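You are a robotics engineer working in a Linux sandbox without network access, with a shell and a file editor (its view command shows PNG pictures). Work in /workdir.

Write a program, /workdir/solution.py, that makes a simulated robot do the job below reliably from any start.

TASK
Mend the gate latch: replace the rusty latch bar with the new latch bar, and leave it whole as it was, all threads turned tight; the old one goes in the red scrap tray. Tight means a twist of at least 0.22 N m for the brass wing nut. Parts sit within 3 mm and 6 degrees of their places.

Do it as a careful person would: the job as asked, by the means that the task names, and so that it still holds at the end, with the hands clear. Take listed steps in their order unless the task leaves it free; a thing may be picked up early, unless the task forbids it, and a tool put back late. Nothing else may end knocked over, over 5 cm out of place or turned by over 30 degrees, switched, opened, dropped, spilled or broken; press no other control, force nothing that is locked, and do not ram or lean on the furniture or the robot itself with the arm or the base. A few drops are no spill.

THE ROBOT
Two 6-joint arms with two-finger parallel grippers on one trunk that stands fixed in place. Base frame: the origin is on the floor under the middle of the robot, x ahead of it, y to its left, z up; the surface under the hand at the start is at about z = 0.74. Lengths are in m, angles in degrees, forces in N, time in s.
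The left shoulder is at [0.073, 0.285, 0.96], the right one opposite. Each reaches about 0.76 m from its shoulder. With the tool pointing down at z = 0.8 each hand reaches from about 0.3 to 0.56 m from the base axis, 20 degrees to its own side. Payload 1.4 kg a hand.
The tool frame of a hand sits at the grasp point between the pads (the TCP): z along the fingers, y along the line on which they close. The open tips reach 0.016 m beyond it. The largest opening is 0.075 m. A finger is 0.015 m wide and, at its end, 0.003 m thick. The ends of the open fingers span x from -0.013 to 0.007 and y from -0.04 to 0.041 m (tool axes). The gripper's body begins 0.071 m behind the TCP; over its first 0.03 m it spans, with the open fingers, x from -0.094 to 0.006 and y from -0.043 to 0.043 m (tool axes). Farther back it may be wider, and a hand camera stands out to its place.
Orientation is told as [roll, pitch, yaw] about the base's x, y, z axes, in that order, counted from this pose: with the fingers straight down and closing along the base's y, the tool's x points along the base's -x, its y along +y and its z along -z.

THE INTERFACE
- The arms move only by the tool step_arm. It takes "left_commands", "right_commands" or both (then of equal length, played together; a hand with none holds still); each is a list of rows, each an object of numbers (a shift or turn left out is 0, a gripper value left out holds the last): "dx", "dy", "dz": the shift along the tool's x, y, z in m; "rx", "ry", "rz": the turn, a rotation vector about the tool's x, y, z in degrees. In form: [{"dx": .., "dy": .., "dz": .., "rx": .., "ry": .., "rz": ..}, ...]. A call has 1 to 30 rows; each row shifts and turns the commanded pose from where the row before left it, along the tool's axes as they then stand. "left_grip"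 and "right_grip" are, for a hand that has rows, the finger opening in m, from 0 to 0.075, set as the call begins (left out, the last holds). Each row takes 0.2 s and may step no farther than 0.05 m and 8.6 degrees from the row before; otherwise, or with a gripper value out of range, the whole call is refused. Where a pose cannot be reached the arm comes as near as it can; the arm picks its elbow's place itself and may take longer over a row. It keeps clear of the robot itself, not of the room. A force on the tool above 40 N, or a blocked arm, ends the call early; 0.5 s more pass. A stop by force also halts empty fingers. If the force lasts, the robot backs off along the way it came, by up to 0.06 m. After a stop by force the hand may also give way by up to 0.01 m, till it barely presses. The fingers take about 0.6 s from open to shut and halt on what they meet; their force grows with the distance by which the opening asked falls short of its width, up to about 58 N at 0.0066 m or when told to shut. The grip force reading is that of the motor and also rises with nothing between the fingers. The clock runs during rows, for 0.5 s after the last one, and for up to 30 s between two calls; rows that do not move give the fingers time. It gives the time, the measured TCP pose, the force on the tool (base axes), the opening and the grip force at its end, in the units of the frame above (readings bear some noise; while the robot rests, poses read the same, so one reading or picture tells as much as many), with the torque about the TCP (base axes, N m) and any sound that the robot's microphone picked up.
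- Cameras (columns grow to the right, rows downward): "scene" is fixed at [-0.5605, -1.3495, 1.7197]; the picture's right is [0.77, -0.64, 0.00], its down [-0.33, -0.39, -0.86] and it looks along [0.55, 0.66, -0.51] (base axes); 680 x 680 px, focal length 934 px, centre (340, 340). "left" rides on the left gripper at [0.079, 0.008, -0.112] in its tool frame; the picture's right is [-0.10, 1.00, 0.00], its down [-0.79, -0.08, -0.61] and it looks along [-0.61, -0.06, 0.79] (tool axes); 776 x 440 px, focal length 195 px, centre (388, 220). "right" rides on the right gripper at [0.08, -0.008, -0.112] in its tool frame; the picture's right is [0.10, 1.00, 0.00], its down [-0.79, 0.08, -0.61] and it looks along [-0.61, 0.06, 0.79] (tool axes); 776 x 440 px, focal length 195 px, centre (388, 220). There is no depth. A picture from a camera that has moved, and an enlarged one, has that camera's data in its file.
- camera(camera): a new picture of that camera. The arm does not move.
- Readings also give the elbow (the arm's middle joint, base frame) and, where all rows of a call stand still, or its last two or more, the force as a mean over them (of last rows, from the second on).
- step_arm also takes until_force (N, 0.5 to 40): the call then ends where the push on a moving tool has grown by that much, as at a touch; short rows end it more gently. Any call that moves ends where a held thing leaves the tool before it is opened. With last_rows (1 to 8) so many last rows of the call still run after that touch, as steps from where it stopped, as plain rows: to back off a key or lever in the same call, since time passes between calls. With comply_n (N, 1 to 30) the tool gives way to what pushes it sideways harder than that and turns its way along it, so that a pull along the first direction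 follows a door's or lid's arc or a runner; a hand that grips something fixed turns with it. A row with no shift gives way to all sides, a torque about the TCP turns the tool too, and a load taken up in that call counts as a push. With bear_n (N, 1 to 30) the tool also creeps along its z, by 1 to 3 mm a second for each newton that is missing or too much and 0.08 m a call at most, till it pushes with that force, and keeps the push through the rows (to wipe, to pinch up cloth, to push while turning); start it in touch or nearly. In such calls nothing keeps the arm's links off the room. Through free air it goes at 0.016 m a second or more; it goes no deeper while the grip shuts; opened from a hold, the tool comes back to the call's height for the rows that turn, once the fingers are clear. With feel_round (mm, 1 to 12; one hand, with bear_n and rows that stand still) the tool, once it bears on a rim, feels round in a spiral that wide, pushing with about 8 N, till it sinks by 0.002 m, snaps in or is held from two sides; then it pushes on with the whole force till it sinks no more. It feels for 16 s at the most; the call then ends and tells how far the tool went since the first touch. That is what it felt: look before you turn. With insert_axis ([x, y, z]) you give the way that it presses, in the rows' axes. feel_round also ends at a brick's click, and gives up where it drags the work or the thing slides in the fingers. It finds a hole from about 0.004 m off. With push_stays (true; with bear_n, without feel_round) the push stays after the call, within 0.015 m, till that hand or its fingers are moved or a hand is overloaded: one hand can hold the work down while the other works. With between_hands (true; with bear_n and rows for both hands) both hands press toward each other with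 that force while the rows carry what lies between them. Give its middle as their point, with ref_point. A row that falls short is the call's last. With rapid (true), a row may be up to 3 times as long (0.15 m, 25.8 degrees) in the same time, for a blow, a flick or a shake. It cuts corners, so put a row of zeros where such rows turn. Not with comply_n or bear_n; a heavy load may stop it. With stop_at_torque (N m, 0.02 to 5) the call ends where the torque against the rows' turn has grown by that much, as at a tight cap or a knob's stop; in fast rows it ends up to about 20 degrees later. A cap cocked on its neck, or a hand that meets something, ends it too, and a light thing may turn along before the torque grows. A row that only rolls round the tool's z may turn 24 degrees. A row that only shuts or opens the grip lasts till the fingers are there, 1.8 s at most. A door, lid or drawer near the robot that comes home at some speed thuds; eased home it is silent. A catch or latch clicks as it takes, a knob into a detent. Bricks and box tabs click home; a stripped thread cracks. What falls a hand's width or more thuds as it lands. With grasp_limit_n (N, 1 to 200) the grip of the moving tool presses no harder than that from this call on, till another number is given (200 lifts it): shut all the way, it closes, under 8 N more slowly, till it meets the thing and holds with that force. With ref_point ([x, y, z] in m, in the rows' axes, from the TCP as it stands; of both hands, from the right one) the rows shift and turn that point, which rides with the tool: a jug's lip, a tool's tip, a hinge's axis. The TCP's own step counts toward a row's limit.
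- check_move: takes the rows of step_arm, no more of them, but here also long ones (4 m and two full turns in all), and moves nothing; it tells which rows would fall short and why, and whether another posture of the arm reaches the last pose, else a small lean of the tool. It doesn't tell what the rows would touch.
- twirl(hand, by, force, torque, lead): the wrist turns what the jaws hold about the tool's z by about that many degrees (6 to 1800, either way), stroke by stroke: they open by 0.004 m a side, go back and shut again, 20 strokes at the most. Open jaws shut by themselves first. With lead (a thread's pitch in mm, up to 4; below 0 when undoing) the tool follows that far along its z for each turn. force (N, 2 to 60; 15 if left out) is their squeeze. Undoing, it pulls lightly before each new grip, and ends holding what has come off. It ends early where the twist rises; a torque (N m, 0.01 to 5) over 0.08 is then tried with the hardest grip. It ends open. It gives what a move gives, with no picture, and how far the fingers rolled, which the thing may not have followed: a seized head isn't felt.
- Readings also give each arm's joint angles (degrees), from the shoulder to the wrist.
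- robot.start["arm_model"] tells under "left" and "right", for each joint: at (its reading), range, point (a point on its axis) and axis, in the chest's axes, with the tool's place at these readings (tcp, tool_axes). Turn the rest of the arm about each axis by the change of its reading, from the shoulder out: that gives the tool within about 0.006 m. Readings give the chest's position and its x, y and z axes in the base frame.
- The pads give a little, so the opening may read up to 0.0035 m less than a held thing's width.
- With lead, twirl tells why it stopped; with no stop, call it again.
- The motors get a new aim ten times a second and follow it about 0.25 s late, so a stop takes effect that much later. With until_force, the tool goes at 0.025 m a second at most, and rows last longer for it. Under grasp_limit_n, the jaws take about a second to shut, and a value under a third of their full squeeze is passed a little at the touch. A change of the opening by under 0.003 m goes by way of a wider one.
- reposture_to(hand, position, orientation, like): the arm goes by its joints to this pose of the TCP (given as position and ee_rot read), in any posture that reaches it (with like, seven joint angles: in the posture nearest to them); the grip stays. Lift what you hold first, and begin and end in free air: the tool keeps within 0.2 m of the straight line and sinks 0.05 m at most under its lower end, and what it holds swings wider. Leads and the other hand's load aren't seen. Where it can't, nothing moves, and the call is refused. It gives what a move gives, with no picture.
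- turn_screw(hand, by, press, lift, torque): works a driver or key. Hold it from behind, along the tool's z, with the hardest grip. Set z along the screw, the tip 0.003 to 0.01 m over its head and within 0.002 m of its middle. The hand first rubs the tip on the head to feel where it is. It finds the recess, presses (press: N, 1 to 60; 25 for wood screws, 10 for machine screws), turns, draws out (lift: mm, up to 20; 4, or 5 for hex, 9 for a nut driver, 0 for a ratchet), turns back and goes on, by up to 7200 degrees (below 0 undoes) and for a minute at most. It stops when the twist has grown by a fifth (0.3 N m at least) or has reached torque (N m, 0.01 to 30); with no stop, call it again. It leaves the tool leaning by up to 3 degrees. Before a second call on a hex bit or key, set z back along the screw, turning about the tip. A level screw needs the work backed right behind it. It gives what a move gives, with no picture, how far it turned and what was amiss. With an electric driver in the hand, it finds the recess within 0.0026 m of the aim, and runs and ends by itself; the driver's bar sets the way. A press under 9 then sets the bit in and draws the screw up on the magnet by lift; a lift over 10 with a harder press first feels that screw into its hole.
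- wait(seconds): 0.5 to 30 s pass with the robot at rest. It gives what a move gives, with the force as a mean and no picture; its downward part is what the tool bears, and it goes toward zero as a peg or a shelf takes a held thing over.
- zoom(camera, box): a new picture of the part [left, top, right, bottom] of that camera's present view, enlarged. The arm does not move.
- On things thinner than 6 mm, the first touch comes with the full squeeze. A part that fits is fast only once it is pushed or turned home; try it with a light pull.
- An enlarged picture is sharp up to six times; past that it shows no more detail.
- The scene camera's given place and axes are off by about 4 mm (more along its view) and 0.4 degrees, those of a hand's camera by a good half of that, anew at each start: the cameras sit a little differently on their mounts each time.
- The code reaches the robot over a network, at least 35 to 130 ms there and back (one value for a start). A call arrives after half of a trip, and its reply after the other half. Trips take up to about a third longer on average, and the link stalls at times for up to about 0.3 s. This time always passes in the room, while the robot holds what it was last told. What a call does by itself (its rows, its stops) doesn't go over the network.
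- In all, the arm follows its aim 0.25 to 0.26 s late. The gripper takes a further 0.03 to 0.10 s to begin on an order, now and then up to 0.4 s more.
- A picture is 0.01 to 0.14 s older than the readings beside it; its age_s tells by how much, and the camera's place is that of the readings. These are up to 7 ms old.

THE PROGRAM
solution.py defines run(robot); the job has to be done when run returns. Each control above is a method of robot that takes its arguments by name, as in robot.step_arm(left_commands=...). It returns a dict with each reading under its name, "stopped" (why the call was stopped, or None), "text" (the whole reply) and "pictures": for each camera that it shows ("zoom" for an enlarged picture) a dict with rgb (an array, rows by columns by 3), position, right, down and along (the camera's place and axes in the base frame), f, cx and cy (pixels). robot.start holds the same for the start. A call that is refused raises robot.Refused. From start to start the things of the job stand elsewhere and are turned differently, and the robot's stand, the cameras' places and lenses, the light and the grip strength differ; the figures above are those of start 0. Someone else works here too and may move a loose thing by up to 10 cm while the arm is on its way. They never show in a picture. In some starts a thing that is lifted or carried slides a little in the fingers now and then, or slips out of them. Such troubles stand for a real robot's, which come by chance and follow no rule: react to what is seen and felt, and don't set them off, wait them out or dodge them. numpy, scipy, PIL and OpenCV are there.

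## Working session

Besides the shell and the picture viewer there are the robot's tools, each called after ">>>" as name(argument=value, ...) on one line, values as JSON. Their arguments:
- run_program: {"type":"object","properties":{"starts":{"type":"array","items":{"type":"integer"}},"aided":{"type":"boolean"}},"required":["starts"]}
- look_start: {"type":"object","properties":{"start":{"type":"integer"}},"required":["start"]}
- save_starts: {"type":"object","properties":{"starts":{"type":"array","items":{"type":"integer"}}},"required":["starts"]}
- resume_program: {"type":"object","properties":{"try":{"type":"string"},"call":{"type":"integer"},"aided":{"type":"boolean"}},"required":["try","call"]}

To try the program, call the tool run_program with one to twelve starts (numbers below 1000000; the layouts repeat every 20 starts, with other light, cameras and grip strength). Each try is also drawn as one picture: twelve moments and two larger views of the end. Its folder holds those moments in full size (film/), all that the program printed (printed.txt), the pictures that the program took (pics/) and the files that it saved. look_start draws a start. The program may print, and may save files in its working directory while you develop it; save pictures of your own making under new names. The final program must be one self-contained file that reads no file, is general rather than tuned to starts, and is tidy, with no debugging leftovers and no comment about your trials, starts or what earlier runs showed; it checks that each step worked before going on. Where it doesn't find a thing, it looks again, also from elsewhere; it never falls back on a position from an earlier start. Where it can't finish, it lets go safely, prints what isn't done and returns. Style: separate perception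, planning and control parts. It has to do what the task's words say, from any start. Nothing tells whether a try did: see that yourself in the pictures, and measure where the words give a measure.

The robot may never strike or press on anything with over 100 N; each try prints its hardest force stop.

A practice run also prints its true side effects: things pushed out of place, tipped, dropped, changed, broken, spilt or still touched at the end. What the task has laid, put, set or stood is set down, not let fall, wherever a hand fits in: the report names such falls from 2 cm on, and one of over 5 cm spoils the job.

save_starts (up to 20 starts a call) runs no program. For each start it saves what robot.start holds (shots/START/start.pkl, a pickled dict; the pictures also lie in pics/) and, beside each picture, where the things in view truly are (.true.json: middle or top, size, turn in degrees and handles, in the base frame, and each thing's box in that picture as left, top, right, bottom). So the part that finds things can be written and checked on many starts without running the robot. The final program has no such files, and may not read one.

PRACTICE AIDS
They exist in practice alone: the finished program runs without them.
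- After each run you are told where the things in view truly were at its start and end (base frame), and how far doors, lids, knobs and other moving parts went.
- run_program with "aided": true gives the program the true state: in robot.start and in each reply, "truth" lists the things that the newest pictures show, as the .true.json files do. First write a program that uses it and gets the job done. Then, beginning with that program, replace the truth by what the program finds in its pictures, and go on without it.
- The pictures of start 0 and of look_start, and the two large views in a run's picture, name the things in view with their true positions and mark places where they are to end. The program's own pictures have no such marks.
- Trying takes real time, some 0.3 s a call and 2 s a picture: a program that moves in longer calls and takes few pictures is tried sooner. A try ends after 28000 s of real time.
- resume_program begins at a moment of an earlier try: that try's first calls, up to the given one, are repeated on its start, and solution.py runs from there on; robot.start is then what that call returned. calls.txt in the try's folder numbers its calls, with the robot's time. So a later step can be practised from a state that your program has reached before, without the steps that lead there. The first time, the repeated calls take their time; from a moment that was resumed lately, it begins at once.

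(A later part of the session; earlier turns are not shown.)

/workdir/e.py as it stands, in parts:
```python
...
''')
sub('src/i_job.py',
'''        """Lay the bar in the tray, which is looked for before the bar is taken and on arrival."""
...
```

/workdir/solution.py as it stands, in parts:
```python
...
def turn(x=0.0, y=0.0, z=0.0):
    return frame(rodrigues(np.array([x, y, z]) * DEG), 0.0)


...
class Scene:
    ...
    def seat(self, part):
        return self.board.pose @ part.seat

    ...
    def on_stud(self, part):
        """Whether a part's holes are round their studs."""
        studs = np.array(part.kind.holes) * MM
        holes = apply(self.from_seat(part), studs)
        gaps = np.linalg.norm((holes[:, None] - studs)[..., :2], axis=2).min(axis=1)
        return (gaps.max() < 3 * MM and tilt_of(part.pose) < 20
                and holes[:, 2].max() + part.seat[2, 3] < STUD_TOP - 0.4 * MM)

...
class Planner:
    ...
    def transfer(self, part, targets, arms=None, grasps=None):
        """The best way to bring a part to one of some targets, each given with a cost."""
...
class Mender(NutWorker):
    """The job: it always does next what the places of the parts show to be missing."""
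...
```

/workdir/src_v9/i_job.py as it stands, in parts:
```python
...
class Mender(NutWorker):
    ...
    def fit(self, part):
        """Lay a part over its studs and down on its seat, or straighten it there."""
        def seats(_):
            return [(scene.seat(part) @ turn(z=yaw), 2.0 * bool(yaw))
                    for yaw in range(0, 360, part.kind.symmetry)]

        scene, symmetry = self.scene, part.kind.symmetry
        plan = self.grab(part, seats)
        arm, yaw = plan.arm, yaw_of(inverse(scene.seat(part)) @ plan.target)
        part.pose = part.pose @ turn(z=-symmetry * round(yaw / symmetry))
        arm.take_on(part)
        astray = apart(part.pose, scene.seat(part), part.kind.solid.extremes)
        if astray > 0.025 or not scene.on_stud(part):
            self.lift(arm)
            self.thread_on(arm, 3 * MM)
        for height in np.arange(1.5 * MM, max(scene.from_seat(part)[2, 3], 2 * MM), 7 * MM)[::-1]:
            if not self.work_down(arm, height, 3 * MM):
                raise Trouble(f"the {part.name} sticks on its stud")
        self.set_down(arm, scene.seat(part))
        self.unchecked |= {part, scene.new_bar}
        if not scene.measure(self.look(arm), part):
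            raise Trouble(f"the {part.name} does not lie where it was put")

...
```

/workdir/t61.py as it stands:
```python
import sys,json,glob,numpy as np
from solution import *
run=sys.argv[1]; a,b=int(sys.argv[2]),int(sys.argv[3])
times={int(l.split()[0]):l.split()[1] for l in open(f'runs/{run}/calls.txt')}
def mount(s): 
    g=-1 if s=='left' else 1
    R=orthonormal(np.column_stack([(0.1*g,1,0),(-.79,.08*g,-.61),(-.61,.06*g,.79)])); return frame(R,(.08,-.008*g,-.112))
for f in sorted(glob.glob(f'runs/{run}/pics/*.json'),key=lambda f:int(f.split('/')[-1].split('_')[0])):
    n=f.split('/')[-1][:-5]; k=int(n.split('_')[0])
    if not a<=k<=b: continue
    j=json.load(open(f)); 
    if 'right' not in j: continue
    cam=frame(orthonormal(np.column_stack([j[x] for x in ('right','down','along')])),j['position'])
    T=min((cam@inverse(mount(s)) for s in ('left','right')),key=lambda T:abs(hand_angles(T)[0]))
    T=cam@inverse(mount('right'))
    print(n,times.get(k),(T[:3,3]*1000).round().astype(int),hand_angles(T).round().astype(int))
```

View /workdir/pics/m.png

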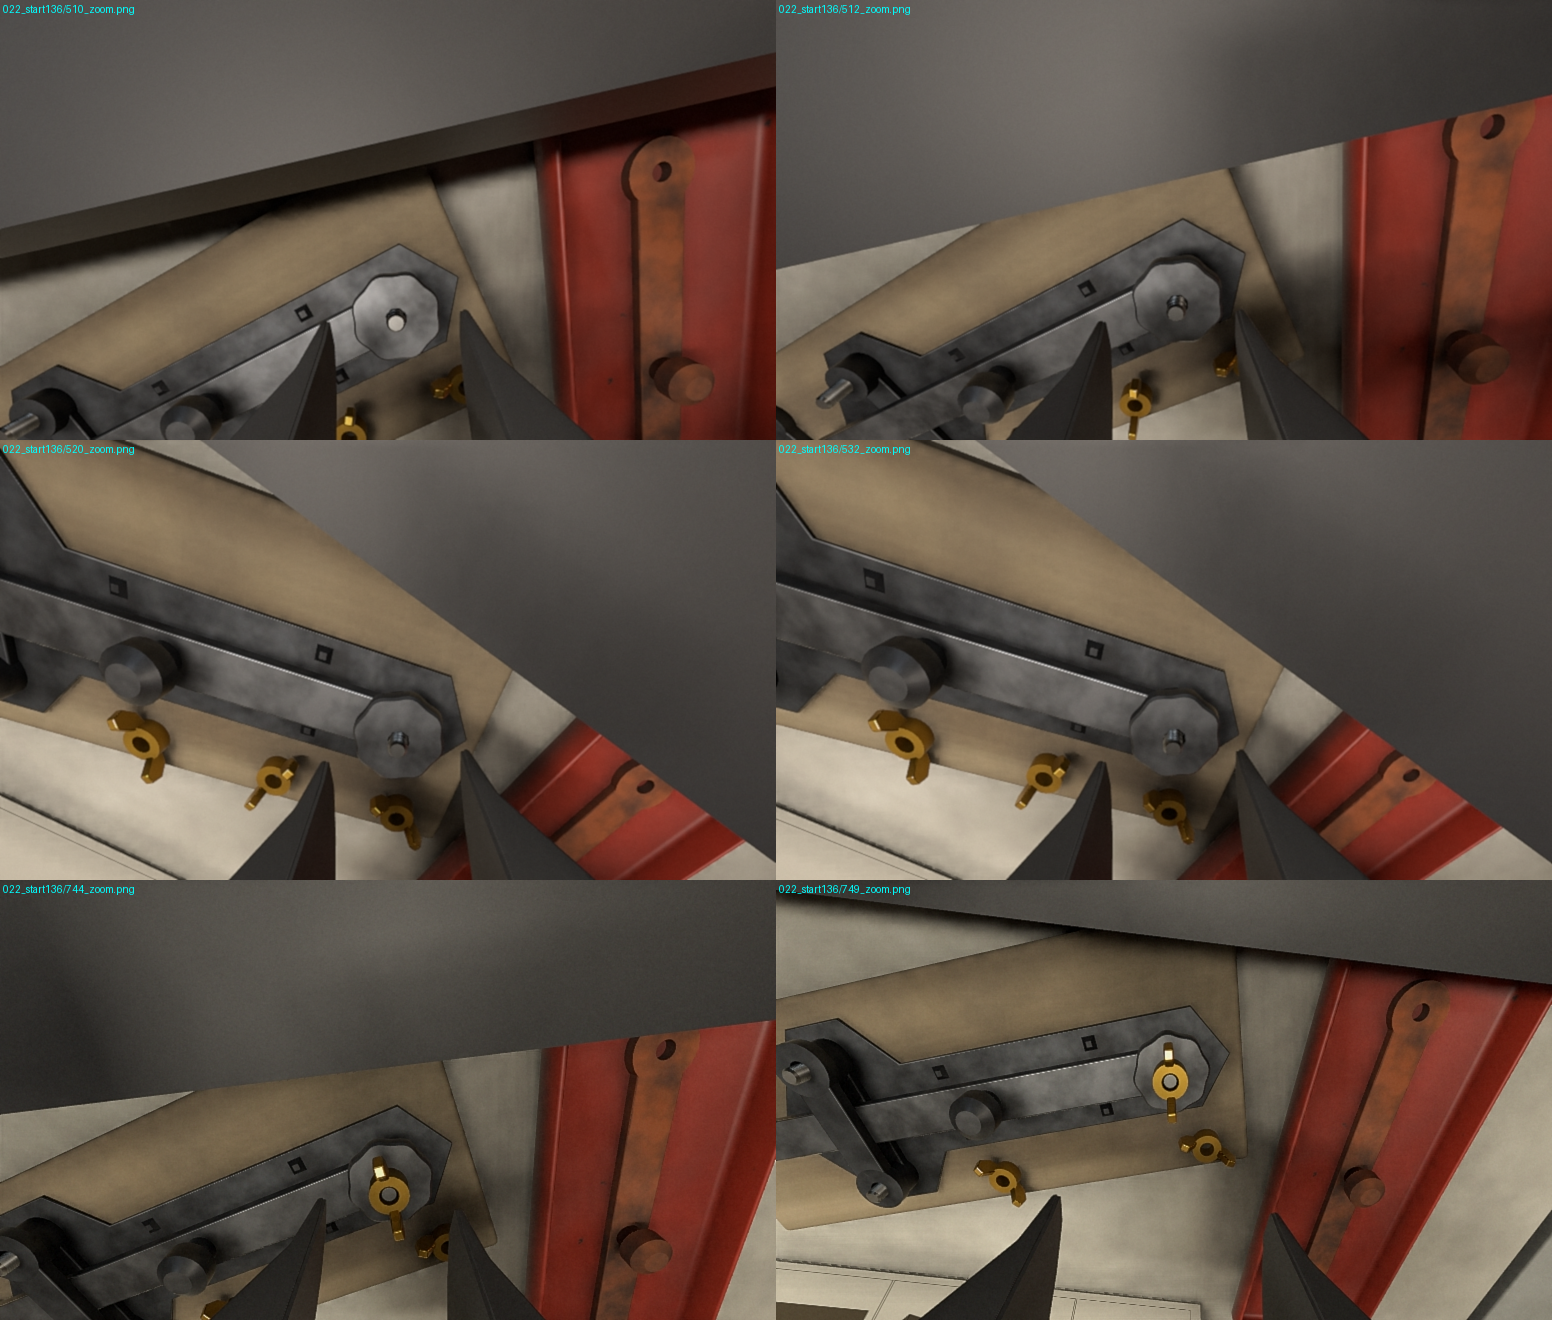

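```bash
cd /workdir && cat runs/022_start142/printed.txt; python3 t61.py 022_start142 250 520 | awk '{printf "%s %s %s %s %s %s %s %s %s | ", $1,$3,$4,$5,$6,$7,$8,$9,$10} END{print ""}' | sed 's/_zoom//g; s/  */ /g' | fold -w 220; cat par.sh; sed -n 1,200p mock.py
```

```text
The pivot wing nut took a twist of 0.46 N m.
The near wing nut took a twist of 0.57 N m.
The far wing nut took a twist of 0.43 N m.
The gate latch is mended.
250 [ 373 -204 816] [ 1 -16 -84] | 255 [ 374 -204 818] [ 1 -16 -84] | 261 [ 373 -204 817] [ 1 -16 -84] | 266 [ 373 -204 819] [ 1 -16 -83] | 272 [ 373 -204 820] [ 1 -16 -84] | 277 [ 373 -203 820] [ 1 -16 -83] | 282 [ 373 
-204 821] [ 1 -16 -84] | 288 [ 374 -204 821] [ 1 -16 -84] | 296 [ 373 -205 822] [ 1 -16 -84] | 304 [ 374 -205 823] [ 1 -16 -84] | 309 [ 375 -214 840] [ -1 -16 96] | 311 [377 -74 803] [ 0 -17 3] | 316 [378 -76 822] [ 0 -1
7 3] | 320 [ 340 -212 838] [ 0 -9 4] | 322 [ 339 -211 806] [ 0 -9 4] | 328 [ 339 -212 831] [ 0 -9 3] | 330 [ 343 -304 796] [ 0 -9 3] | 335 [ 344 -306 817] [ 0 -9 3] | 337 [328 -24 838] [ 1 -9 -19] | 339 [327 -25 807] [ 1
 -8 -19] | 348 [329 -28 832] [ 1 -9 -19] | 350 [ 387 -144 797] [ -1 -8 116] | 355 [ 386 -143 817] [ -1 -8 116] | 357 [311 122 905] [ 1 -13 0] | 360 [ 336 -131 839] [ 0 -1 34] | 363 [ 335 -129 807] [ 0 -1 33] | 369 [ 334 
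-129 846] [ 0 -1 33] | 371 [356 124 824] [ 2 0 -59] | 372_right [356 124 824] [ 2 0 -59] | 375 [355 120 791] [ 2 0 -58] | 380 [354 120 811] [ 1 0 -58] | 382 [315 119 904] [ 1 -12 0] | 386 [ 303 -448 799] [-1 1 70] | 388 
[ 300 -446 769] [ 0 1 70] | 393 [ 302 -445 783] [ 0 1 70] | 395 [ 336 -127 844] [ 1 -1 -11] | 397 [ 336 -127 836] [ 1 -1 -11] | 402 [ 336 -129 828] [ 1 -1 -11] | 404 [ 336 -129 822] [ 1 -1 -11] | 406 [ 335 -129 816] [ 1 
-1 -11] | 408 [ 335 -129 808] [ 1 -1 -11] | 413 [ 336 -130 840] [ 1 -1 -11] | 416 [ 380 -145 820] [ -1 -25 26] | 418 [ 381 -144 788] [ -1 -26 26] | 422 [ 382 -144 799] [ 0 -26 26] | 424 [328 -34 834] [ -1 -25 72] | 426 [
327 -33 825] [ -1 -25 72] | 433 [329 -32 818] [ -1 -26 71] | 435 [329 -31 813] [ -1 -26 71] | 437 [329 -31 806] [ -1 -26 71] | 442 [329 -32 839] [ -1 -26 71] | 445 [ 342 -305 818] [ 0 -9 4] | 448 [ 341 -305 787] [ 0 -9 3
] | 452 [ 342 -305 796] [ 0 -9 3] | 454 [ 339 -210 832] [ 0 -9 4] | 456 [ 340 -210 823] [ 0 -9 4] | 461 [ 339 -211 816] [ 0 -9 4] | 463 [ 338 -211 811] [ 0 -9 4] | 465 [ 338 -210 805] [-1 -9 4] | 470 [ 339 -210 838] [-1 
-9 4] | 472 [ 337 -144 867] [ 0 -1 0] | 474 [329 -27 868] [ 1 -1 1] | 476 [ 341 -212 867] [ 0 -1 0] | 479 [282 -80 820] [ 1 -1 3] | 482 [283 -81 788] [ 1 -1 3] | 487 [286 -83 801] [ 1 -1 3] | 489 [330 -27 834] [ 0 -1 116
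] | 491 [329 -26 827] [ 0 0 116] | 498 [330 -25 821] [ 0 -1 117] | 504 [329 -26 821] [ -1 -1 113] | 510 [330 -26 821] [ -1 -1 112] | 515 [330 -27 821] [ -1 -1 113] | 520 [329 -27 821] [ -1 -1 113] | 
export OMP_NUM_THREADS=1 OPENBLAS_NUM_THREADS=1; python3 $1 0 1 2 3 4 5 6 7 8 9 > /tmp/a 2>&1 & python3 $1 10 11 12 13 14 15 16 17 18 19 >/tmp/b 2>&1; wait; cat /tmp/a /tmp/b
# kinematic mock of robot and perception: tests the job logic only. usage: mock.py SEED... (env SLIP=prob per row, MOVE=1)
import os,sys,pickle,time,io
from solution import *
import solution as S
from util import truth
SLIP=float(os.environ.get('SLIP',0)); MOVE=int(os.environ.get('MOVE',0)); NSLIP=int(os.environ.get('NSLIP',1))
class W:
    class Refused(Exception): pass
    def __init__(w,seed):
        w.rng=np.random.default_rng(seed); s=seed%20; w.start=pickle.load(open(f'shots/{s}/start.pkl','rb')); T=truth(s)
        w.m=Mender(w); w.sc=sc=w.m.scene; w.T={t.name:t for t in sc.parts+[sc.board,sc.tray,sc.leaflet]}
        P=lambda n,dx=0,dy=0:planar(*T[n]['centre'][:2],TABLE,T[n]['yaw']+dy)@shift(dx)
        sc.board.pose=P('latch board'); sc.leaflet.pose=P('gate latch leaflet'); sc.tray.pose=P('red scrap tray',0,90)
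        for p in sc.parts: p.pose=sc.seat(p)
        sc.new_bar.pose=P('new latch bar',-.115)
        w.h={n:0.0 for n in sc.nuts}; w.clock=0; w.ev=[]; w.slips=0; w.moved=False; w.worst=(1,)
        w.A={k:dict(cmd=a.read_pose,q=a.joints,pose=a.read_pose,o=.075,held=None,ih=None,T=0,k=a.kinematics) for k,a in w.m.arms.items()}
    def floor(w,p,pose):
        """how far the part has to be raised"""
        sc=w.sc; pts=apply(pose,p.kind.solid.points); need=(sc.ground(pts)-pts[:,2]).max()
        loc=inverse(sc.seat(p))@pose; H=np.array(p.kind.holes)*MM; holes=apply(loc,H); gap=np.linalg.norm((holes[:,None]-H)[...,:2],axis=2).min(1).max()
        top=STUD_TOP-p.seat[2,3]; was=apply(sc.from_seat(p),H)[:,2].max()<top-.5*MM and gap<6*MM
        if gap<10*MM and tilt_of(pose)<30:
            fits=was or gap<(2*MM if p.kind is NUT else 1*MM)
            need=max(need,((8*MM if p.kind is NUT else 0) if fits else top)-holes[:,2].min())
        return need
    def land(w,p):
        pose=p.pose; fall=-w.floor(p,pose)
        if fall>.02: w.ev.append(f'fall {p.name} {fall*1e3:.0f}')
        roll=0
        if tilt_of(pose)>45 or fall>.02: roll=tilt_of(p.kind.rests[w.rng.integers(len(p.kind.rests)) if tilt_of(pose)<45 else 1])
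        if tilt_of(pose)>80 and fall<=.02: new=pose
        else:
          for i in range(200):
            yaw=np.arctan2(pose[1,0],pose[0,0])/DEG; j=(fall>.02)*(1+i/5)
            new=planar(*(pose[:2,3]+j*w.rng.normal(size=2)*.012),pose[2,3],yaw+j*w.rng.normal()*(60 if p.kind is NUT else 8))@turn(x=roll)
            if not j or w.sc.clearance(p,raised(new,w.floor(p,new)+MM))>0: break
        p.pose=raised(new,w.floor(p,new))
        if w.sc.on_stud(p): p.pose[:2,3]=w.sc.seat(p)[:2,3]
    def step_arm(w,rapid=False,**kw):
        side=[k for k in kw if k.endswith('commands')][0].split('_')[0]; A=w.A[side]; sc=w.sc; text=''; stopped=None; rows=kw[side+'_commands']; g=kw.get(side+'_grip')
        assert 1<=len(rows)<=30
        if g is not None:
            assert 0<=g<=.075
            if A['held'] and g>A['o']+MM:
                p=A['held']; A['held']=None
                if w.h.get(p) is None: w.land(p)
            if not A['held']:
                old,A['o']=A['o'],g
                for p in sc.parts:
                    q=apply(inverse(A['pose'])@p.pose,p.kind.solid.points); q=q[(q[:,0]>-8*MM)&(q[:,0]<6*MM)&(q[:,2]<16*MM)&(q[:,2]>-.03)&(abs(q[:,1])<old/2+MM)]
                    if len(q) and np.ptp(q[:,1])>g:
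                        A['held']=p; A['o']=np.ptp(q[:,1])-1.5*MM; A['ih']=shift(y=-(q[:,1].max()+q[:,1].min())/2*(not sc.on_stud(p)))@inverse(A['pose'])@p.pose
        for r in rows:
            v=np.array([r.get(k,0) for k in Arm.ROW]); lim=3 if rapid else 1
            if np.linalg.norm(v[:3])>.05*lim or np.linalg.norm(v[3:])>8.6*lim: raise w.Refused('row too long')
            A['cmd']=A['cmd']@from_vector(v*[1,1,1,DEG,DEG,DEG]); k=A['k']; qc,ok=k.solve(A['cmd'],A['q']); p=A['held']; w.clock+=.2
            lo,hi=k.limits.copy(); lo[2]=0
            if not ok or (qc<lo).any() or (qc>hi).any(): text='out of reach'; A['cmd']=A['pose']; break
            if p:
                dq=p.kind.weight*k.forward(qc)[1][:,2]/Arm.STIFFNESS
                for share in (1,.75,.5,.25,0):
                    if w.floor(p,k.chain(np.clip(A['q'],qc-share*dq-Arm.FRICTION,qc-share*dq+Arm.FRICTION))[0]@A['ih'])<=0: break
                qc=qc-share*dq
            q=np.clip(A['q'],qc-Arm.FRICTION,qc+Arm.FRICTION); pose=k.chain(q)[0]; A['T']=0
            if p is sc.rusty_bar and any(h is not None for h in w.h.values()):
                step=shift(max(0,pose[0,3]-A['pose'][0,3]-.025)); pose=step@A['pose']; q,_=k.solve(pose,q)
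                for t in [sc.board]+[t for t in sc.parts if t is not sc.new_bar]: t.pose=step@t.pose
                if step[0,3] and 'slid' not in w.ev: w.ev.append('slid')
            elif p:
                d=wrap(yaw_of(pose@A['ih'])-yaw_of(p.pose))
                if w.h.get(p) is None:
                    need=w.floor(p,pose@A['ih']); pose=raised(pose,max(0,need))
                    if (need>0 or share<1) and np.linalg.norm((pose-A['pose'])[:2,3])<.006: pose[:2,3]=A['pose'][:2,3]
                    p.pose=pose@A['ih']
                    if need>.015: w.ev.append(f'press {p.name} {need*1e3:.0f}')
                    if p.kind is NUT and need>0 and d<-3 and sc.on_stud(p): w.h[p]=8*MM
                    if need<-.004 and w.rng.random()<SLIP*3: A['ih']=turn(y=w.rng.normal()*3)@shift(z=abs(w.rng.normal())*MM)@A['ih']
                    if need<-.004 and w.slips<NSLIP and w.rng.random()<SLIP:
                        w.slips+=1; A['held']=None; A['o']=0; w.land(p); w.ev.append(f'slip {p.name} tilt{tilt_of(p.pose):.0f}'); text='the held thing left the tool'
                else:
                    w.h[p]=max(w.h[p]+PITCH*d/360,-PITCH*40/360); A['T']=.06*(d<0)+max(0,-w.h[p])/PITCH*360*.021
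                    p.pose=sc.seat(p)@planar(0,0,w.h[p],yaw_of(sc.from_seat(p))+d); pose=shift(*(p.pose-pose@A['ih'])[:3,3])@pose
                    if w.h[p]>8.3*MM: w.h[p]=None
                q,_=k.solve(pose,q)
            A['q'],A['pose']=q,pose
            if text: stopped=text; A['cmd']=pose; break
            w.trail.append((pose,A['o']))
        if w.trail:
            near=min(sc.parts,key=lambda t:np.linalg.norm(t.middle-A['pose'][:3,3]))
            rm=S.Planner.room(w.m.planner,w.m.arms[side],[t[0] for t in w.trail],A['o'],A['held'] or near,None).min(); w.trail.clear()
            w.worst=min(w.worst,(round(float(rm),2),round(w.clock)))
        w.clock+=.6; o=dict(text=text,stopped=stopped,clock=w.clock)
        for s,B in w.A.items():
            o.update({s+'_position':B['pose'][:3,3],s+'_ee_rot':hand_angles(B['pose']),s+'_joint angles':np.insert(B['q'],2,0)/DEG,s+'_opening':B['o'],s+'_wrist_force':np.zeros(3),s+'_ft_torque':[0,0,B['T']]})
        for t in [sc.new_bar]:
            if MOVE and not w.moved and not A['held'] and np.linalg.norm(A['pose'][:3,3]-t.middle)<.13:
                w.moved=True
                for i in range(99):
                    a=w.rng.random()*6.3; new=shift(*(w.rng.uniform(.04,.1)*np.array([np.cos(a),np.sin(a),0])))@t.pose; pts=apply(new,t.kind.solid.extremes)
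                    if sc.clearance(t,new)>.02 and pts[:,0].min()>sc.tray.pose[0,3]-.16 and LEAFLET.solid.distance(apply(inverse(sc.leaflet.pose),pts)).min()>.02 and pts[:,0].max()<sc.leaflet.pose[0,3]+.05: t.pose=new; w.ev.append('moved'); break
        return o
    trail=[]
class V: pass
def sees(v,t):
    p=apply(inverse(v.pose),t.middle); return p[2]>0 and abs(p[0]/p[2])<(1.9 if v.wide else .9) and (-1.1 if v.wide else -.85)<p[1]/p[2]<(1.1 if v.wide else .17)
def picture(sc,arm,wide=False):
    v=V(); v.pose=sc.calibration.camera(arm); v.wide=wide; w.clock+=1; w.pics+=1; return v
def near(th,guess):
    t=w.T[th.name].pose
    return t if guess is None else min((t@turn(z=a) for a in range(0,360,th.kind.symmetry)),key=lambda p:apart(p,guess,th.kind.solid.extremes))
def measure(sc,v,th,sigma=spread(3,1.5,1.5,4),guesses=None,least=0):
    for guess in guesses or [th.pose]:
        t=near(th,guess); ok=sees(v,w.T[th.name]) and np.all(abs(to_vector(inverse(guess)@t))<2*sigma+spread(2,2,2,2))
        if ok: th.pose=t; break
    return ok
def seek(sc,v,th,nr,radius,least=.7):
    ok=(sees(v,w.T[th.name]) or th is sc.leaflet) and np.linalg.norm((w.T[th.name].middle-nr[:3,3])[:2])<radius and least<=.95
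    if ok: th.pose=near(th,th.pose)
    return .95*ok
def align(sc,arm,v):
    sc.calibration.state[3:]=0; sc.calibration.reset_board(w.sc.board.pose); sc._follow_board([]); return sees(v,w.sc.board) or True
Scene.picture,Scene.measure,Scene.seek,Scene.align,Scene.calibrate_mount=picture,measure,seek,align,lambda s,a:None
def sight(sc,v): sc.leaflet.pose=w.sc.leaflet.pose; return 2
Scene.sight_leaflet=sight
S.search=lambda *a:[w.sc.board.pose]
if hasattr(S,'hook'):
    for n in('measure','seek'): S.hook(Scene,n,S._m(n))
import signal
def _to(*a): raise TimeoutError
signal.signal(signal.SIGALRM,_to)
for seed in map(int,sys.argv[1:]):
    signal.alarm(int(os.environ.get('TO',100)))
    seed+=int(os.environ.get('ADD',0)); t0=time.time(); w=W(seed); w.pics=0; out=io.StringIO()
    try:
        with contextlib.redirect_stdout(out): S.run(w)
    except Exception:
        import traceback; print([f.name for f in traceback.extract_tb(sys.exc_info()[2]) if f.name!='g'],repr(sys.exc_info()[1]))
    sc=w.sc; good=sc.in_tray(sc.rusty_bar) and all(sc.seated(p) for p in sc.parts[1:]) and all((h or 1)<-PITCH*11/360 for h in w.h.values())
    L=[l.replace('Setback: ','')[:200] for l in out.getvalue().split('\n') if l and 'mended' not in l and 'calls' not in l]
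    print(seed,'OK' if good else 'FAIL',f'{w.clock:.0f}s p{w.pics} cpu{time.time()-t0:.0f}',w.worst,w.ev[:6],dict(collections.Counter(L)),flush=True)
```

```bash
cd /workdir && sed -n 130,311p src/b_models.py
```

```text
    paint: list                  # its usual colour, and then any that it takes on in the shade
    spots: list                  # points that show that colour
    coarseness: float            # the step in which it is sought
    beside: list = ()            # for each spot, a point that does not show the colour
    least_seen: float = 0.5      # the share of its edges that has to be in view to know it by
    symmetry: int = 360
    yaws: tuple = None           # the range of its yaw, if it cannot be turned just anyhow
    rests: tuple = (resting(),)  # the ways it can lie
    holes: tuple = ((0, 0, 0),)
    grasps: list = ()
    sidelong: list = ()          # its grasps when it has toppled
    weight: float = 0


# A colour is given by ranges of log red/green, log green/blue and log brightness; the table is 0.
TAN = [((0.05, 0.14), (0.08, 0.22), (-1.1, 0.1))]
RUST = [((0.22, 0.6), (0.1, 0.45), (-1.8, 0.1))]
IRON = [((-0.08, 0.02), (-0.16, -0.035), (-2.2, 0.1)), ((-0.08, 0.03), (-0.1, 0.04), (-2.3, -1.1))]
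BRASS = [((0.0, 0.45), (0.45, 2.5), (-2.2, 0.4))]
RED = [((0.35, 1.5), (-0.1, 0.3), (-2.0, 0.1))]
PAPER = [((-0.05, 0.05), (-0.06, 0.08), (-0.4, 0.4))]
WELL_LIT = [((-3, 3), (-3, 3), (-1.3, 3))]

BOARD = Kind(board_model(), TAN,
             [(x, y, 28) for x in (-140, -80, -20, 110, 145) for y in (-50, 52)], 8)
TRAY = Kind(Solid([block(-150, 150, -54.5, 54.5, 0, 29)], spacing=5), RED,
            tray_border(-12), 8, tray_border(22), least_seen=0.4, symmetry=180)
TRAY_WALLS = Solid([np.multiply(wall, (side, side, 1)) for side in (-1, 1) for wall in
                    (block(-145, 145, 50, 55, 0, 30), block(145, 150, -55, 55, 0, 30))], spacing=20)
LEAFLET = Kind(leaflet_model(), PAPER, leaflet_border(-12), 8, leaflet_border(12),
               least_seen=0.18, yaws=(-112, -68))
BAR_GRASPS = [grasp for yaw in range(0, 360, 15)
              for grasp in grasps_at((100, 0, 13), [yaw], 22, np.cos(yaw * DEG) ** 2)]
NEW_BAR, RUSTY_BAR = (
    Kind(bar_model(), paint, [(x, 0, 7) for x in (12, 40, 70, 100, 140, 170, 200, 235)], 5,
         rests=(resting(), resting(95, 0, 13), resting(-95, 0, 13)), weight=4.0,
         grasps=BAR_GRASPS, sidelong=sidelong_grasps(100, 26, 11, (90, 270), 22)
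         + sidelong_grasps(123, 4, 11, (0, 180), 8, 2.0))
    for paint in (IRON, RUST))
ROSETTE = Kind(rosette_model(), IRON, [(x, y, 7) for x, y in circle(12, count=8)], 2.5,
               symmetry=45, weight=0.6, grasps=grasps_at((0, 0, 1.5), np.arange(22.5, 360, 45), 36))
STRAP = Kind(strap_model(), IRON, [(0, y, 7) for y in (-43, -24, -8, 8, 24, 43)], 3,
             symmetry=180, weight=1.1, holes=((0, -34, 0), (0, 34, 0)),
             grasps=[grasp for y, width in ((0, 18), (-12, 18), (12, 18), (-34, 26), (34, 26))
                     for grasp in grasps_at((0, y, 1.5), (90, 270), width, abs(y) / 5)])
NUT = Kind(nut_model(), BRASS, [(-13, 0, 13), (13, 0, 13), (0, -6, 6), (0, 6, 6)], 2,
           symmetry=180, weight=0.25,
           rests=(resting(), resting(90, WING_DOWN, 8.5), resting(90, -WING_DOWN, 8.5),
                  resting(123, 0, 13.3)),
           grasps=[nut_grasp(yaw, lean) for yaw in range(0, 360, 90) for lean in LEANS]
           + [grasp for x in (-13, 13) for grasp in grasps_at((x, 0, 12), (0, 180), 4.1, 4.0)],
           sidelong=sidelong_grasps(0, 12, 8.5, (90, 270), 35.7)
           + sidelong_grasps(0, 7.5, 8.5, (0, 180), 13.5, 3.0))


@dataclass(eq=False)
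class Thing:
    """One thing in the room: where it was last seen, and its seat in the board's frame."""

    name: str
    kind: Kind
    seat: np.ndarray = None
    pose: np.ndarray = None

    @property
    def middle(self):
        return apply(self.pose, self.kind.solid.middle)

    @property
    def outline(self):
        return apply(self.pose, self.kind.solid.extremes)

    @property
    def toppled(self):
        return bool(self.kind.sidelong) and tilt_of(self.pose) > 45

    @property
    def lies_flat(self):
        return self.toppled or self.kind.solid.high[2] < 10 * MM


# ======================================================================================
# The robot's body
# ======================================================================================


def finger_model(side):
    levels = [[(5.1, 0, 15), (-6.3, 0, 15), (6.0, 2.45, 15), (-6.3, 2, 15)],
              [(5.9, 0.65, -11.4), (-29.5, 0.65, -11.4), (5.3, 7.75, -11.4), (-29.5, 3, -11.4)],
              [(5.4, 3.9, -57.5), (-45.8, 3.9, -57.5), (6.0, 26.2, -57.5), (-45.8, 5, -57.5)]]
    return Solid([np.array(a + b) * (1, side, 1) for a, b in zip(levels, levels[1:])], spacing=1)


def finger_skin(heights):
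    """Points (mm) on the front edge, the back and the rear edge of a finger."""
    levels = np.array([[(5.4, 26.2, -57.5), (-20, 16, -57.5), (-45.8, 5, -57.5)],
                       [(5.3, 7.8, -11.4), (-12, 5.4, -11.4), (-29.5, 2, -11.4)],
                       [(6.0, 1.5, 16.0), (0, 1.5, 16.0), (-6.0, 1, 16.0)]])
    return np.concatenate([[np.interp(heights, edge[:, 2], values) for values in edge.T]
                           for edge in levels.transpose(1, 0, 2)], axis=1).T


FINGERS = {side: finger_model(side) for side in (-1, 1)}
FINGER_SKIN = np.r_[finger_skin(np.linspace(16, -38.8, 11)), [(-100, 25, -64)]]
SHOULDERS = shift(z=0.96)
SHELF = Solid([block(-100, 163, -437, 437, 793, 855)], spacing=4)
CAMERA = np.array([88, 0, -122]) * MM
PALM = Solid([block(-94, 8, -65, 65, -66, -54), block(-94, 2, -48, 48, -79, -66),
              prism(circle(34, -44, count=12), -220, -79)])


def on_both_fingers(poses, points, opening):
    """Where some points of a finger, in mm, lie on both fingers for a stack of tool poses."""
    points = np.array(points) * MM + np.reshape(opening, (-1, 1, 1)) * (0, 0.5, 0)
    return apply(poses, np.concatenate([points, points * (1, -1, 1)], axis=1))


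class Kinematics:
    """The joint chain of one arm. Joint angles are in radians, one set or a stack of them."""

    JOINTS = [0, 1, 3, 4, 5, 6]
    LEAST_ELBOW_BEND = 30 * DEG

    def __init__(self, model, chest):
        def listed(key):
            return np.array(model[key], float)[self.JOINTS]

        self.home = listed("at") * DEG
        self.limits = listed("range").T * DEG
        self.limits[0, 2] = self.LEAST_ELBOW_BEND
        self.points = apply(chest, listed("point"))
        self.axes = unit(listed("axis")) @ chest[:3, :3].T
        self.tool = chest @ frame(orthonormal(np.transpose(model["tool_axes"])), model["tcp"])
        self.twists = np.zeros((6, 4, 4))
        self.twists[:, :3, :3] = np.cross(np.eye(3), self.axes[:, None])
        self.twists[:, :3, 3] = np.cross(self.points, self.axes)

    def chain(self, joints):
        """The tool's pose, and a point and the direction of each joint's axis."""
        angles = (joints - self.home)[..., None, None]
        steps = (np.eye(4) + np.sin(angles) * self.twists
                 + (1 - np.cos(angles)) * (self.twists @ self.twists))
        links = np.stack(list(itertools.accumulate(np.moveaxis(steps, -3, 0), np.matmul)), -3)
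        points, axes = (np.einsum("...jab,jb->...ja", links[..., :3, :3], vectors)
                        for vectors in (self.points, self.axes))
        return links[..., 5, :, :] @ self.tool, points + links[..., :3, 3], axes

    def forward(self, joints):
        """The tool's pose, and for each joint the shift and turn that it gives the tool."""
        pose, points, axes = self.chain(joints)
        return pose, np.concatenate([np.cross(axes, pose[..., None, :3, 3] - points), axes], -1)

    def solve(self, goal, joints=None):
        """Joint angles, elbow up or near the given ones, for a pose, and whether they reach it."""
        if joints is None:
            away = goal[..., :2, 3] - self.points[0, :2]
            bearing = np.arctan2(away[..., 1], away[..., 0])
            roll = wrap(bearing - np.arctan2(-goal[..., 0, 1], goal[..., 1, 1]), 2 * np.pi)
            joints = np.stack(np.broadcast_arrays(bearing, 0.5, 1.9, 0.75, np.pi / 2, roll), -1)
            joints[..., [0, 5]] *= np.sign(self.axes[0, 2])
        for _ in range(14):
            pose, slopes = self.forward(joints)
            error = difference(goal, pose)
            reached = np.abs(error).max(axis=-1) < 2e-5
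            if reached.all():
                break
            normal = slopes @ np.swapaxes(slopes, -1, -2) + 1e-5 * np.eye(6)
            step = np.linalg.solve(normal, slopes @ error[..., None])[..., 0]
            joints = joints + step / np.maximum(1.0, 2 * np.abs(step).max(axis=-1, keepdims=True))
        return joints, reached

    def balls(self, joints, opening):
        """Centres and radii of balls round camera, hand and wrist for a stack of postures."""
        poses, points, _ = self.chain(joints)
        body = apply(poses, [CAMERA, (-0.044, 0, -0.11), (-0.044, 0, -0.167)])
        motor = body[:, 2] + 73 * MM * unit(points[:, 4] - body[:, 2])
        wrist = np.stack([motor, points[:, 3]], axis=1)
        palm = on_both_fingers(poses, [(-6.6, 43, -75), (-94, 43, -75)], 0.0)
        edge = np.linspace((6, 3, 16), (5.3, 25, -58), 6)
        fingers = on_both_fingers(poses, [*edge, (5.3, 25, -70), (-100, 25, -64)], opening)
        return (np.concatenate([body, wrist, palm, fingers], axis=1),
                np.array([22, 33, 33, 33, 40] + [0] * 20) * MM)
```

```bash
cd /workdir && cat > t70.py <<'E'
import sys
import solution as S
from solution import *
orig=S.Mender.fit
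def fit(self,part):
    if part.kind.symmetry<360 and not self.scene.on_stud(part):
        cs=[]
        for yaw in range(0,360,part.kind.symmetry):
            p=self.planner.transfer(part,[(self.scene.seat(part)@turn(z=yaw),0.0)]); cs.append(round(float(p.cost),1) if p else None)
        print('   ',part.name,cs,file=sys.__stdout__)
    return orig(self,part)
S.Mender.fit=fit
exec(open('mock.py').read())
E
TO=300 sh par.sh t70.py | cut -c1-110
```

```text
    rosette [0.7, 0.8, 0.9, 0.9, 1.4, 7.9, 5.5, 1.0]
    strap [0.0, None]
0 OK 1144s p175 cpu17 (-0.21, 508) [] {'The pivot wing nut took a twist of 0.46 N m.': 1, 'The near wing nut t
    rosette [0.3, 0.4, 0.3, 0.4, 0.7, 1.4, 1.4, 1.2]
    strap [0.1, 4.4]
1 OK 1139s p175 cpu17 (-0.15, 593) [] {'The pivot wing nut took a twist of 0.46 N m.': 1, 'The near wing nut t
    rosette [0.2, 0.3, 0.3, 0.5, 1.0, 1.2, 0.3, 0.2]
    strap [0.2, None]
2 OK 1128s p175 cpu17 (-0.15, 499) [] {'The pivot wing nut took a twist of 0.46 N m.': 1, 'The near wing nut t
    rosette [0.7, 0.8, 0.8, 0.9, 1.2, 6.4, 1.4, 0.9]
    strap [0.5, None]
3 OK 1147s p175 cpu19 (-0.22, 511) [] {'The pivot wing nut took a twist of 0.46 N m.': 1, 'The near wing nut t
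    rosette [0.2, 0.4, 0.4, 0.9, 2.0, 1.2, 0.4, 0.2]
    strap [0.0, None]
4 OK 1135s p175 cpu19 (-0.15, 501) [] {'The pivot wing nut took a twist of 0.46 N m.': 1, 'The near wing nut t
    rosette [0.1, 0.2, 0.6, 1.3, 1.4, 1.0, 0.5, 0.3]
    strap [1.6, 47.5]
5 OK 1247s p202 cpu22 (-0.14, 678) [] {'The pivot wing nut took a twist of 0.46 N m.': 1, 'The near wing nut t
    rosette [0.2, 0.3, 0.3, 0.8, 1.8, 1.3, 0.3, 0.2]
    strap [0.0, None]
6 OK 1137s p175 cpu21 (-0.15, 501) [] {'The pivot wing nut took a twist of 0.46 N m.': 1, 'The near wing nut t
    rosette [0.3, 0.4, 0.3, 0.4, 0.8, 1.4, 1.5, 1.3]
    strap [0.0, None]
7 OK 1139s p176 cpu20 (-0.16, 614) [] {'The pivot wing nut took a twist of 0.46 N m.': 1, 'The near wing nut t
    rosette [0.3, 0.3, 0.3, 0.3, 0.8, 3.9, 5.3, 0.3]
    strap [0.0, None]
8 OK 1135s p175 cpu22 (-0.12, 621) [] {'The pivot wing nut took a twist of 0.46 N m.': 1, 'The near wing nut t
    rosette [1.1, 1.2, 1.4, 12.3, 14.2, None, None, 1.3]
    strap [0.0, None]
9 OK 1368s p229 cpu23 (-0.21, 741) [] {'The pivot wing nut took a twist of 0.46 N m.': 1, 'The near wing nut t
    rosette [0.1, 0.2, 0.6, 1.5, 1.6, 1.0, 0.4, 0.3]
    strap [2.5, 2.2]
10 OK 1304s p206 cpu21 (-0.13, 732) ['slid'] {'The pivot wing nut took a twist of 0.46 N m.': 1, 'The near win
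    rosette [0.1, 0.3, 0.4, 0.6, 1.2, 1.8, 1.1, 0.2]
    strap [0.3, None]
11 OK 1136s p175 cpu18 (-0.15, 623) [] {'The pivot wing nut took a twist of 0.46 N m.': 1, 'The near wing nut 
    rosette [0.3, 0.3, 0.4, 1.2, 1.4, None, 1.3, 0.4]
    strap [1.4, None]
12 OK 1284s p208 cpu18 (-0.22, 716) ['slid'] {'The pivot wing nut took a twist of 0.46 N m.': 1, 'The near win
    rosette [0.6, 0.9, 0.8, 1.3, 7.5, 4.2, 1.0, 0.7]
    strap [0.0, None]
13 OK 1131s p175 cpu21 (-0.21, 502) [] {'The pivot wing nut took a twist of 0.46 N m.': 1, 'The near wing nut 
    rosette [1.8, 3.4, 2.0, 2.5, 11.2, 10.3, 10.1, 2.9]
    strap [0.2, None]
14 OK 1138s p175 cpu21 (-0.32, 505) [] {'The pivot wing nut took a twist of 0.46 N m.': 1, 'The near wing nut 
    rosette [0.6, 0.9, 0.7, 0.9, 1.3, 1.7, 1.5, 1.3]
    strap [0.7, None]
15 OK 1140s p176 cpu23 (-0.14, 499) [] {'The pivot wing nut took a twist of 0.46 N m.': 1, 'The near wing nut 
    rosette [0.6, 0.7, 1.2, 12.1, 12.5, None, 35.3, 0.6]
    strap [0.0, None]
16 OK 1251s p202 cpu22 (-0.27, 674) [] {'The pivot wing nut took a twist of 0.46 N m.': 1, 'The near wing nut 
    rosette [0.2, 0.4, 0.3, 0.9, 2.2, 2.5, 0.3, 0.2]
    strap [0.0, None]
17 OK 1123s p175 cpu21 (-0.14, 502) [] {'The pivot wing nut took a twist of 0.46 N m.': 1, 'The near wing nut 
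    rosette [0.2, 0.3, 0.4, 0.4, 0.9, 4.5, 4.1, 0.5]
    strap [0.0, None]
18 OK 1131s p175 cpu20 (-0.14, 585) [] {'The pivot wing nut took a twist of 0.46 N m.': 1, 'The near wing nut 
    rosette [1.0, 2.2, 1.4, 1.9, 6.6, 2.8, 2.1, 1.7]
    strap [0.2, None]
19 OK 1138s p175 cpu20 (-0.21, 505) [] {'The pivot wing nut took a twist of 0.46 N m.': 1, 'The near wing nut 
```

```bash
cd /workdir && python3 - <<'E'
p='src/i_job.py'; s=open(p).read()
old='''        """Lay a part over its studs and down on its seat, or straighten it there."""
        def seats(_):
            return [(scene.seat(part) @ turn(z=yaw), 2.0 * bool(yaw))
'''
new='''        """Lay a part over its studs and down on its seat, or straighten it there.

        A symmetric part goes back the same way round, unless the hand has no room for that."""
        def seats(_):
            return [(scene.seat(part) @ turn(z=yaw), 5.0 * bool(yaw))
'''
assert s.count(old)==1
open(p,'w').write(s.replace(old,new))
E
sh go.sh; diff solution.py solution_022.py; sed -n 1,45p solution.py; cat src/g_arm.py
```

```text
0 OK 1144s p175 cpu17 (-0.21, 508) [] {'The pivot wing nut took a twist of 0.46 N m.': 1, 'The near wing nut took a twist of 0.46 N m.': 1, 'The far wing nut took a twist of 0.46 N m.': 1}
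010_start25 [-0.1 -2.2 -0.3] 1 1 1 2 1 1 2 S1 2 2 2 1 2 1 2 1
      [-0.3  0.4 -0.1 -0.2  0.1  2.2] [-0.2  0.2  0.2 -1.2 -0.8 -0.5]
010_start30 13 0.98 [-1.6  5.4  0. ] old [ 6.8  6.6 -9.7]
2284,2286c2284
<         """Lay a part over its studs and down on its seat, or straighten it there.
< 
<         A symmetric part goes back the same way round, unless the hand has no room for that."""
---
>         """Lay a part over its studs and down on its seat, or straighten it there."""
2288c2286
<             return [(scene.seat(part) @ turn(z=yaw), 5.0 * bool(yaw))
---
>             return [(scene.seat(part) @ turn(z=yaw), 2.0 * bool(yaw))
"""Mend the gate latch: swap the rusty bar for the new one and screw the latch together again.

The hand cameras measure every part against a solid model of it. The latch board is the
reference from which each arm learns how far its true pose lies from its readings.
"""
import collections
import contextlib
import itertools
from dataclasses import dataclass

import cv2
import numpy as np
from scipy.spatial import ConvexHull
from scipy.spatial.transform import Rotation

# ======================================================================================
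# Geometry: poses are 4 x 4 matrices in metres, angles are in degrees unless told otherwise
# ======================================================================================

MM = 0.001
DEG = np.pi / 180
FINGERS_DOWN = np.diag([-1.0, 1.0, -1.0, 1.0])


def frame(rotation, position):
    pose = np.eye(4)
    pose[:3, :3], pose[:3, 3] = rotation, position
    return pose


def shift(x=0.0, y=0.0, z=0.0):
    return frame(np.eye(3), (x, y, z))


def rodrigues(vector):
    return cv2.Rodrigues(np.array(vector, float))[0]


def turn(x=0.0, y=0.0, z=0.0):
    return frame(rodrigues(np.array([x, y, z]) * DEG), 0.0)


def planar(x, y, z, yaw):
    return shift(x, y, z) @ turn(z=yaw)

# ======================================================================================
# Control
# ======================================================================================


class Arm:
    """One arm, driven in true poses: it makes up for its readings' errors and its friction."""

    FRICTION = np.array([0.2, 0.6, 0.38, 0.22, 0.17, 0.22]) * DEG
    STIFFNESS = np.array([80.0, 80.0, 80.0, 10.0, 10.0, 10.0])
    PLAY = 0.15 * DEG
    ROW = ("dx", "dy", "dz", "rx", "ry", "rz")

    def __init__(self, robot, side, calibration):
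        self.robot, self.side, self.calibration = robot, side, calibration
        start = robot.start
        chest = frame(orthonormal(np.transpose(start["chest axes"])), start["chest position"])
        self.kinematics = Kinematics(start["arm_model"][side], chest)
        self._read(start)
        self.given_mount = inverse(self.read_pose) @ View(start["pictures"][side]).read_pose
        self.commanded, self.adrift = self.read_pose, False
        self.play, self.drive = np.zeros(6), np.zeros(6)
        self.sag, self.friction = np.zeros(6), self.FRICTION
        self.aim, self.thrust = self.pose, 0.0
        self.held, self.in_hand, self.width = None, None, 0.0
        calibration.anchor(self)

    def _read(self, reply):
        def reading(name):
            return np.array(reply[f"{self.side}_{name}"], float)

        self.read_pose = hand_pose(reading("position"), reading("ee_rot"))
        listed = reading("joint angles")[Kinematics.JOINTS] * DEG
        self.joints, _ = self.kinematics.solve(self.read_pose, listed)
        self.opening = float(reading("opening"))
        self.force, self.torque = reading("wrist_force"), reading("ft_torque")

    @property
    def true_joints(self):
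        return self.joints + self.calibration.joint_error(self.side, self.joints, self.play)

    @property
    def pose(self):
        return self.calibration.stand(self.side) @ self.kinematics.chain(self.true_joints)[0]

    @property
    def hold(self):
        """The grasp in which the held part now is."""
        return Grasp(inverse(self.in_hand), self.width)

    @property
    def lag(self):
        """How far the hand is above its aim."""
        return self.pose[2, 3] - self.aim[2, 3]

    def solve(self, poses, joints=None):
        """True joint angles for true poses, and whether these are reached."""
        return self.kinematics.solve(inverse(self.calibration.stand(self.side)) @ poses, joints)

    def take_on(self, part):
        self.held, self.in_hand, self.width = part, inverse(self.pose) @ part.pose, self.opening

    def give_up(self):
        self.held, self.in_hand = None, None

    def _to_readings(self, true_joints, play):
        rough = true_joints - self.calibration.joint_error(self.side, true_joints, play)
        return true_joints - self.calibration.joint_error(self.side, rough, play)

    def _lead(self, joints):
        """How far the joints' aims have to lie beyond them, for friction, thrust and load."""
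        force = self.thrust, 0.0, self.held.kind.weight if self.held else 0.0
        bending = self.kinematics.forward(joints)[1][:, :3] @ force / self.STIFFNESS
        return self.sag + bending + self.friction * self.drive

    def _send(self, poses, grip=None):
        """Play commanded poses as one call."""
        rows, commanded = [], self.commanded
        for pose in poses:
            step = to_vector(inverse(commanded) @ pose)
            rows.append(np.r_[step[:3].round(4), (step[3:] / DEG).round(2)])
            commanded = commanded @ from_vector(rows[-1] * [1, 1, 1, DEG, DEG, DEG])
        call = {f"{self.side}_commands": [dict(zip(self.ROW, row.tolist())) for row in rows]}
        if np.any(np.linalg.norm(np.reshape(rows, (-1, 2, 3)), axis=2) > (0.049, 8.5)):
            call["rapid"] = True
        if grip is not None:
            call[f"{self.side}_grip"] = float(grip)
        try:
            before, reply = self.joints, self.robot.step_arm(**call)
        except self.robot.Refused as refusal:
            self.aim = self.pose
            raise Trouble(f"the {self.side} arm refused to move: {refusal}") from refusal
        self._read(reply)
        self.commanded = commanded
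        self.play = np.clip(self.play + (self.joints - before) / self.PLAY, -1, 1)
        if self.held:
            self.held.pose = self.pose @ self.in_hand
        short = reply["stopped"] or "out of reach" in reply["text"]
        if short:
            self.aim, self.adrift = self.pose, not reply["stopped"]
            lead = self._lead(self.joints) if self.adrift else 0.0
            self.commanded = self.kinematics.chain(self.joints + lead)[0]
        if self.held and (self.opening < 0.3 * self.width or "left the tool" in reply["text"]):
            name, self.aim = self.held.name, self.pose
            self.give_up()
            raise Trouble(f"the {name} has slipped out of the fingers")
        if short:
            raise Trouble(f"the {self.side} arm fell short: {reply['stopped'] or 'out of reach'}")

    def follow(self, poses, grip=None):
        """Run through true poses, one a row."""
        path, reached = self.solve(np.array([self.aim] + poses))
        if not reached.all():
            raise Trouble(f"the {self.side} arm cannot reach that far")
        play, commands = self.play, []
        for step, joints in zip(np.diff(path, axis=0), path[1:]):
            play = np.clip(play + step / self.PLAY, -1, 1)
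            self.drive = np.clip(self.drive + step / self.PLAY, -1, 1)
            commands.append(self._to_readings(joints, play) + self._lead(joints))
        self.aim, commanded = poses[-1], self.kinematics.chain(np.array(commands))[0]
        for first in range(0, len(commanded), 30):
            self._send(commanded[first:first + 30], grip)
        if len(poses) > 3:
            self.play = play

    def move(self, goals, grip=None, stride=0.03, swing=7.0):
        """Go along straight lines through free air."""
        self.follow(interpolate([self.aim] + goals, stride, swing), grip)
        self.learn()

    def learn(self):
        """With the hand in free air, learn how the joints sag and stick.

        After a move that was out of reach, learn instead what aim the robot has taken."""
        expected = self.joints + self._lead(self.joints)
        if self.adrift:
            self.commanded, self.adrift = self.kinematics.chain(expected)[0], False
        aims, _ = self.kinematics.solve(self.commanded, self.joints)
        lesson = 0.1 * np.clip(aims - expected, -DEG, DEG)
        self.sag = self.sag + lesson
        self.friction = np.clip(self.friction + lesson * self.drive,
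                                0.6 * self.FRICTION, 1.5 * self.FRICTION)

    def settle(self, goal, tolerance, points=((0.0, 0.0, 0.0),), tries=5):
        """Nudge the joints against their friction till some points of the tool are at goal."""
        def miss():
            gaps = (apply(goal, points) - apply(self.pose, points)) * [1, 1, 0.6]
            return np.linalg.norm(gaps, axis=1).max()

        target, _ = self.solve(goal, self.true_joints)
        self.aim, urge, last = goal, np.zeros(6), np.zeros(6)
        for _ in range(tries):
            if miss() < tolerance:
                break
            error = np.clip(target - self.true_joints, -2 * DEG, 2 * DEG)
            urge = np.clip(urge + 0.6 * error * (last != 0), -DEG, DEG)
            self.drive, last = np.tanh(error / self.PLAY), error
            aims = self.joints + error + urge + self._lead(self.joints)
            self._send([self.kinematics.chain(aims)[0]])
        return miss()

    def shove(self, distance, most=20):
        """Push what the hand grips ahead, no harder than it takes and with so many N at most."""
        start, moved = self.pose, 0.0
        try:
            while moved < distance and self.thrust < most:
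                self.follow([shift(moved + 3 * MM) @ start])
                before, moved = moved, self.pose[0, 3] - start[0, 3]
                self.thrust += np.clip(1 - (moved - before) / (2.5 * MM), -2, 1)
        finally:
            self.thrust = 0.0
        self.follow([shift(moved) @ start])

    def grip(self, opening):
        self._send([self.commanded], opening)
```

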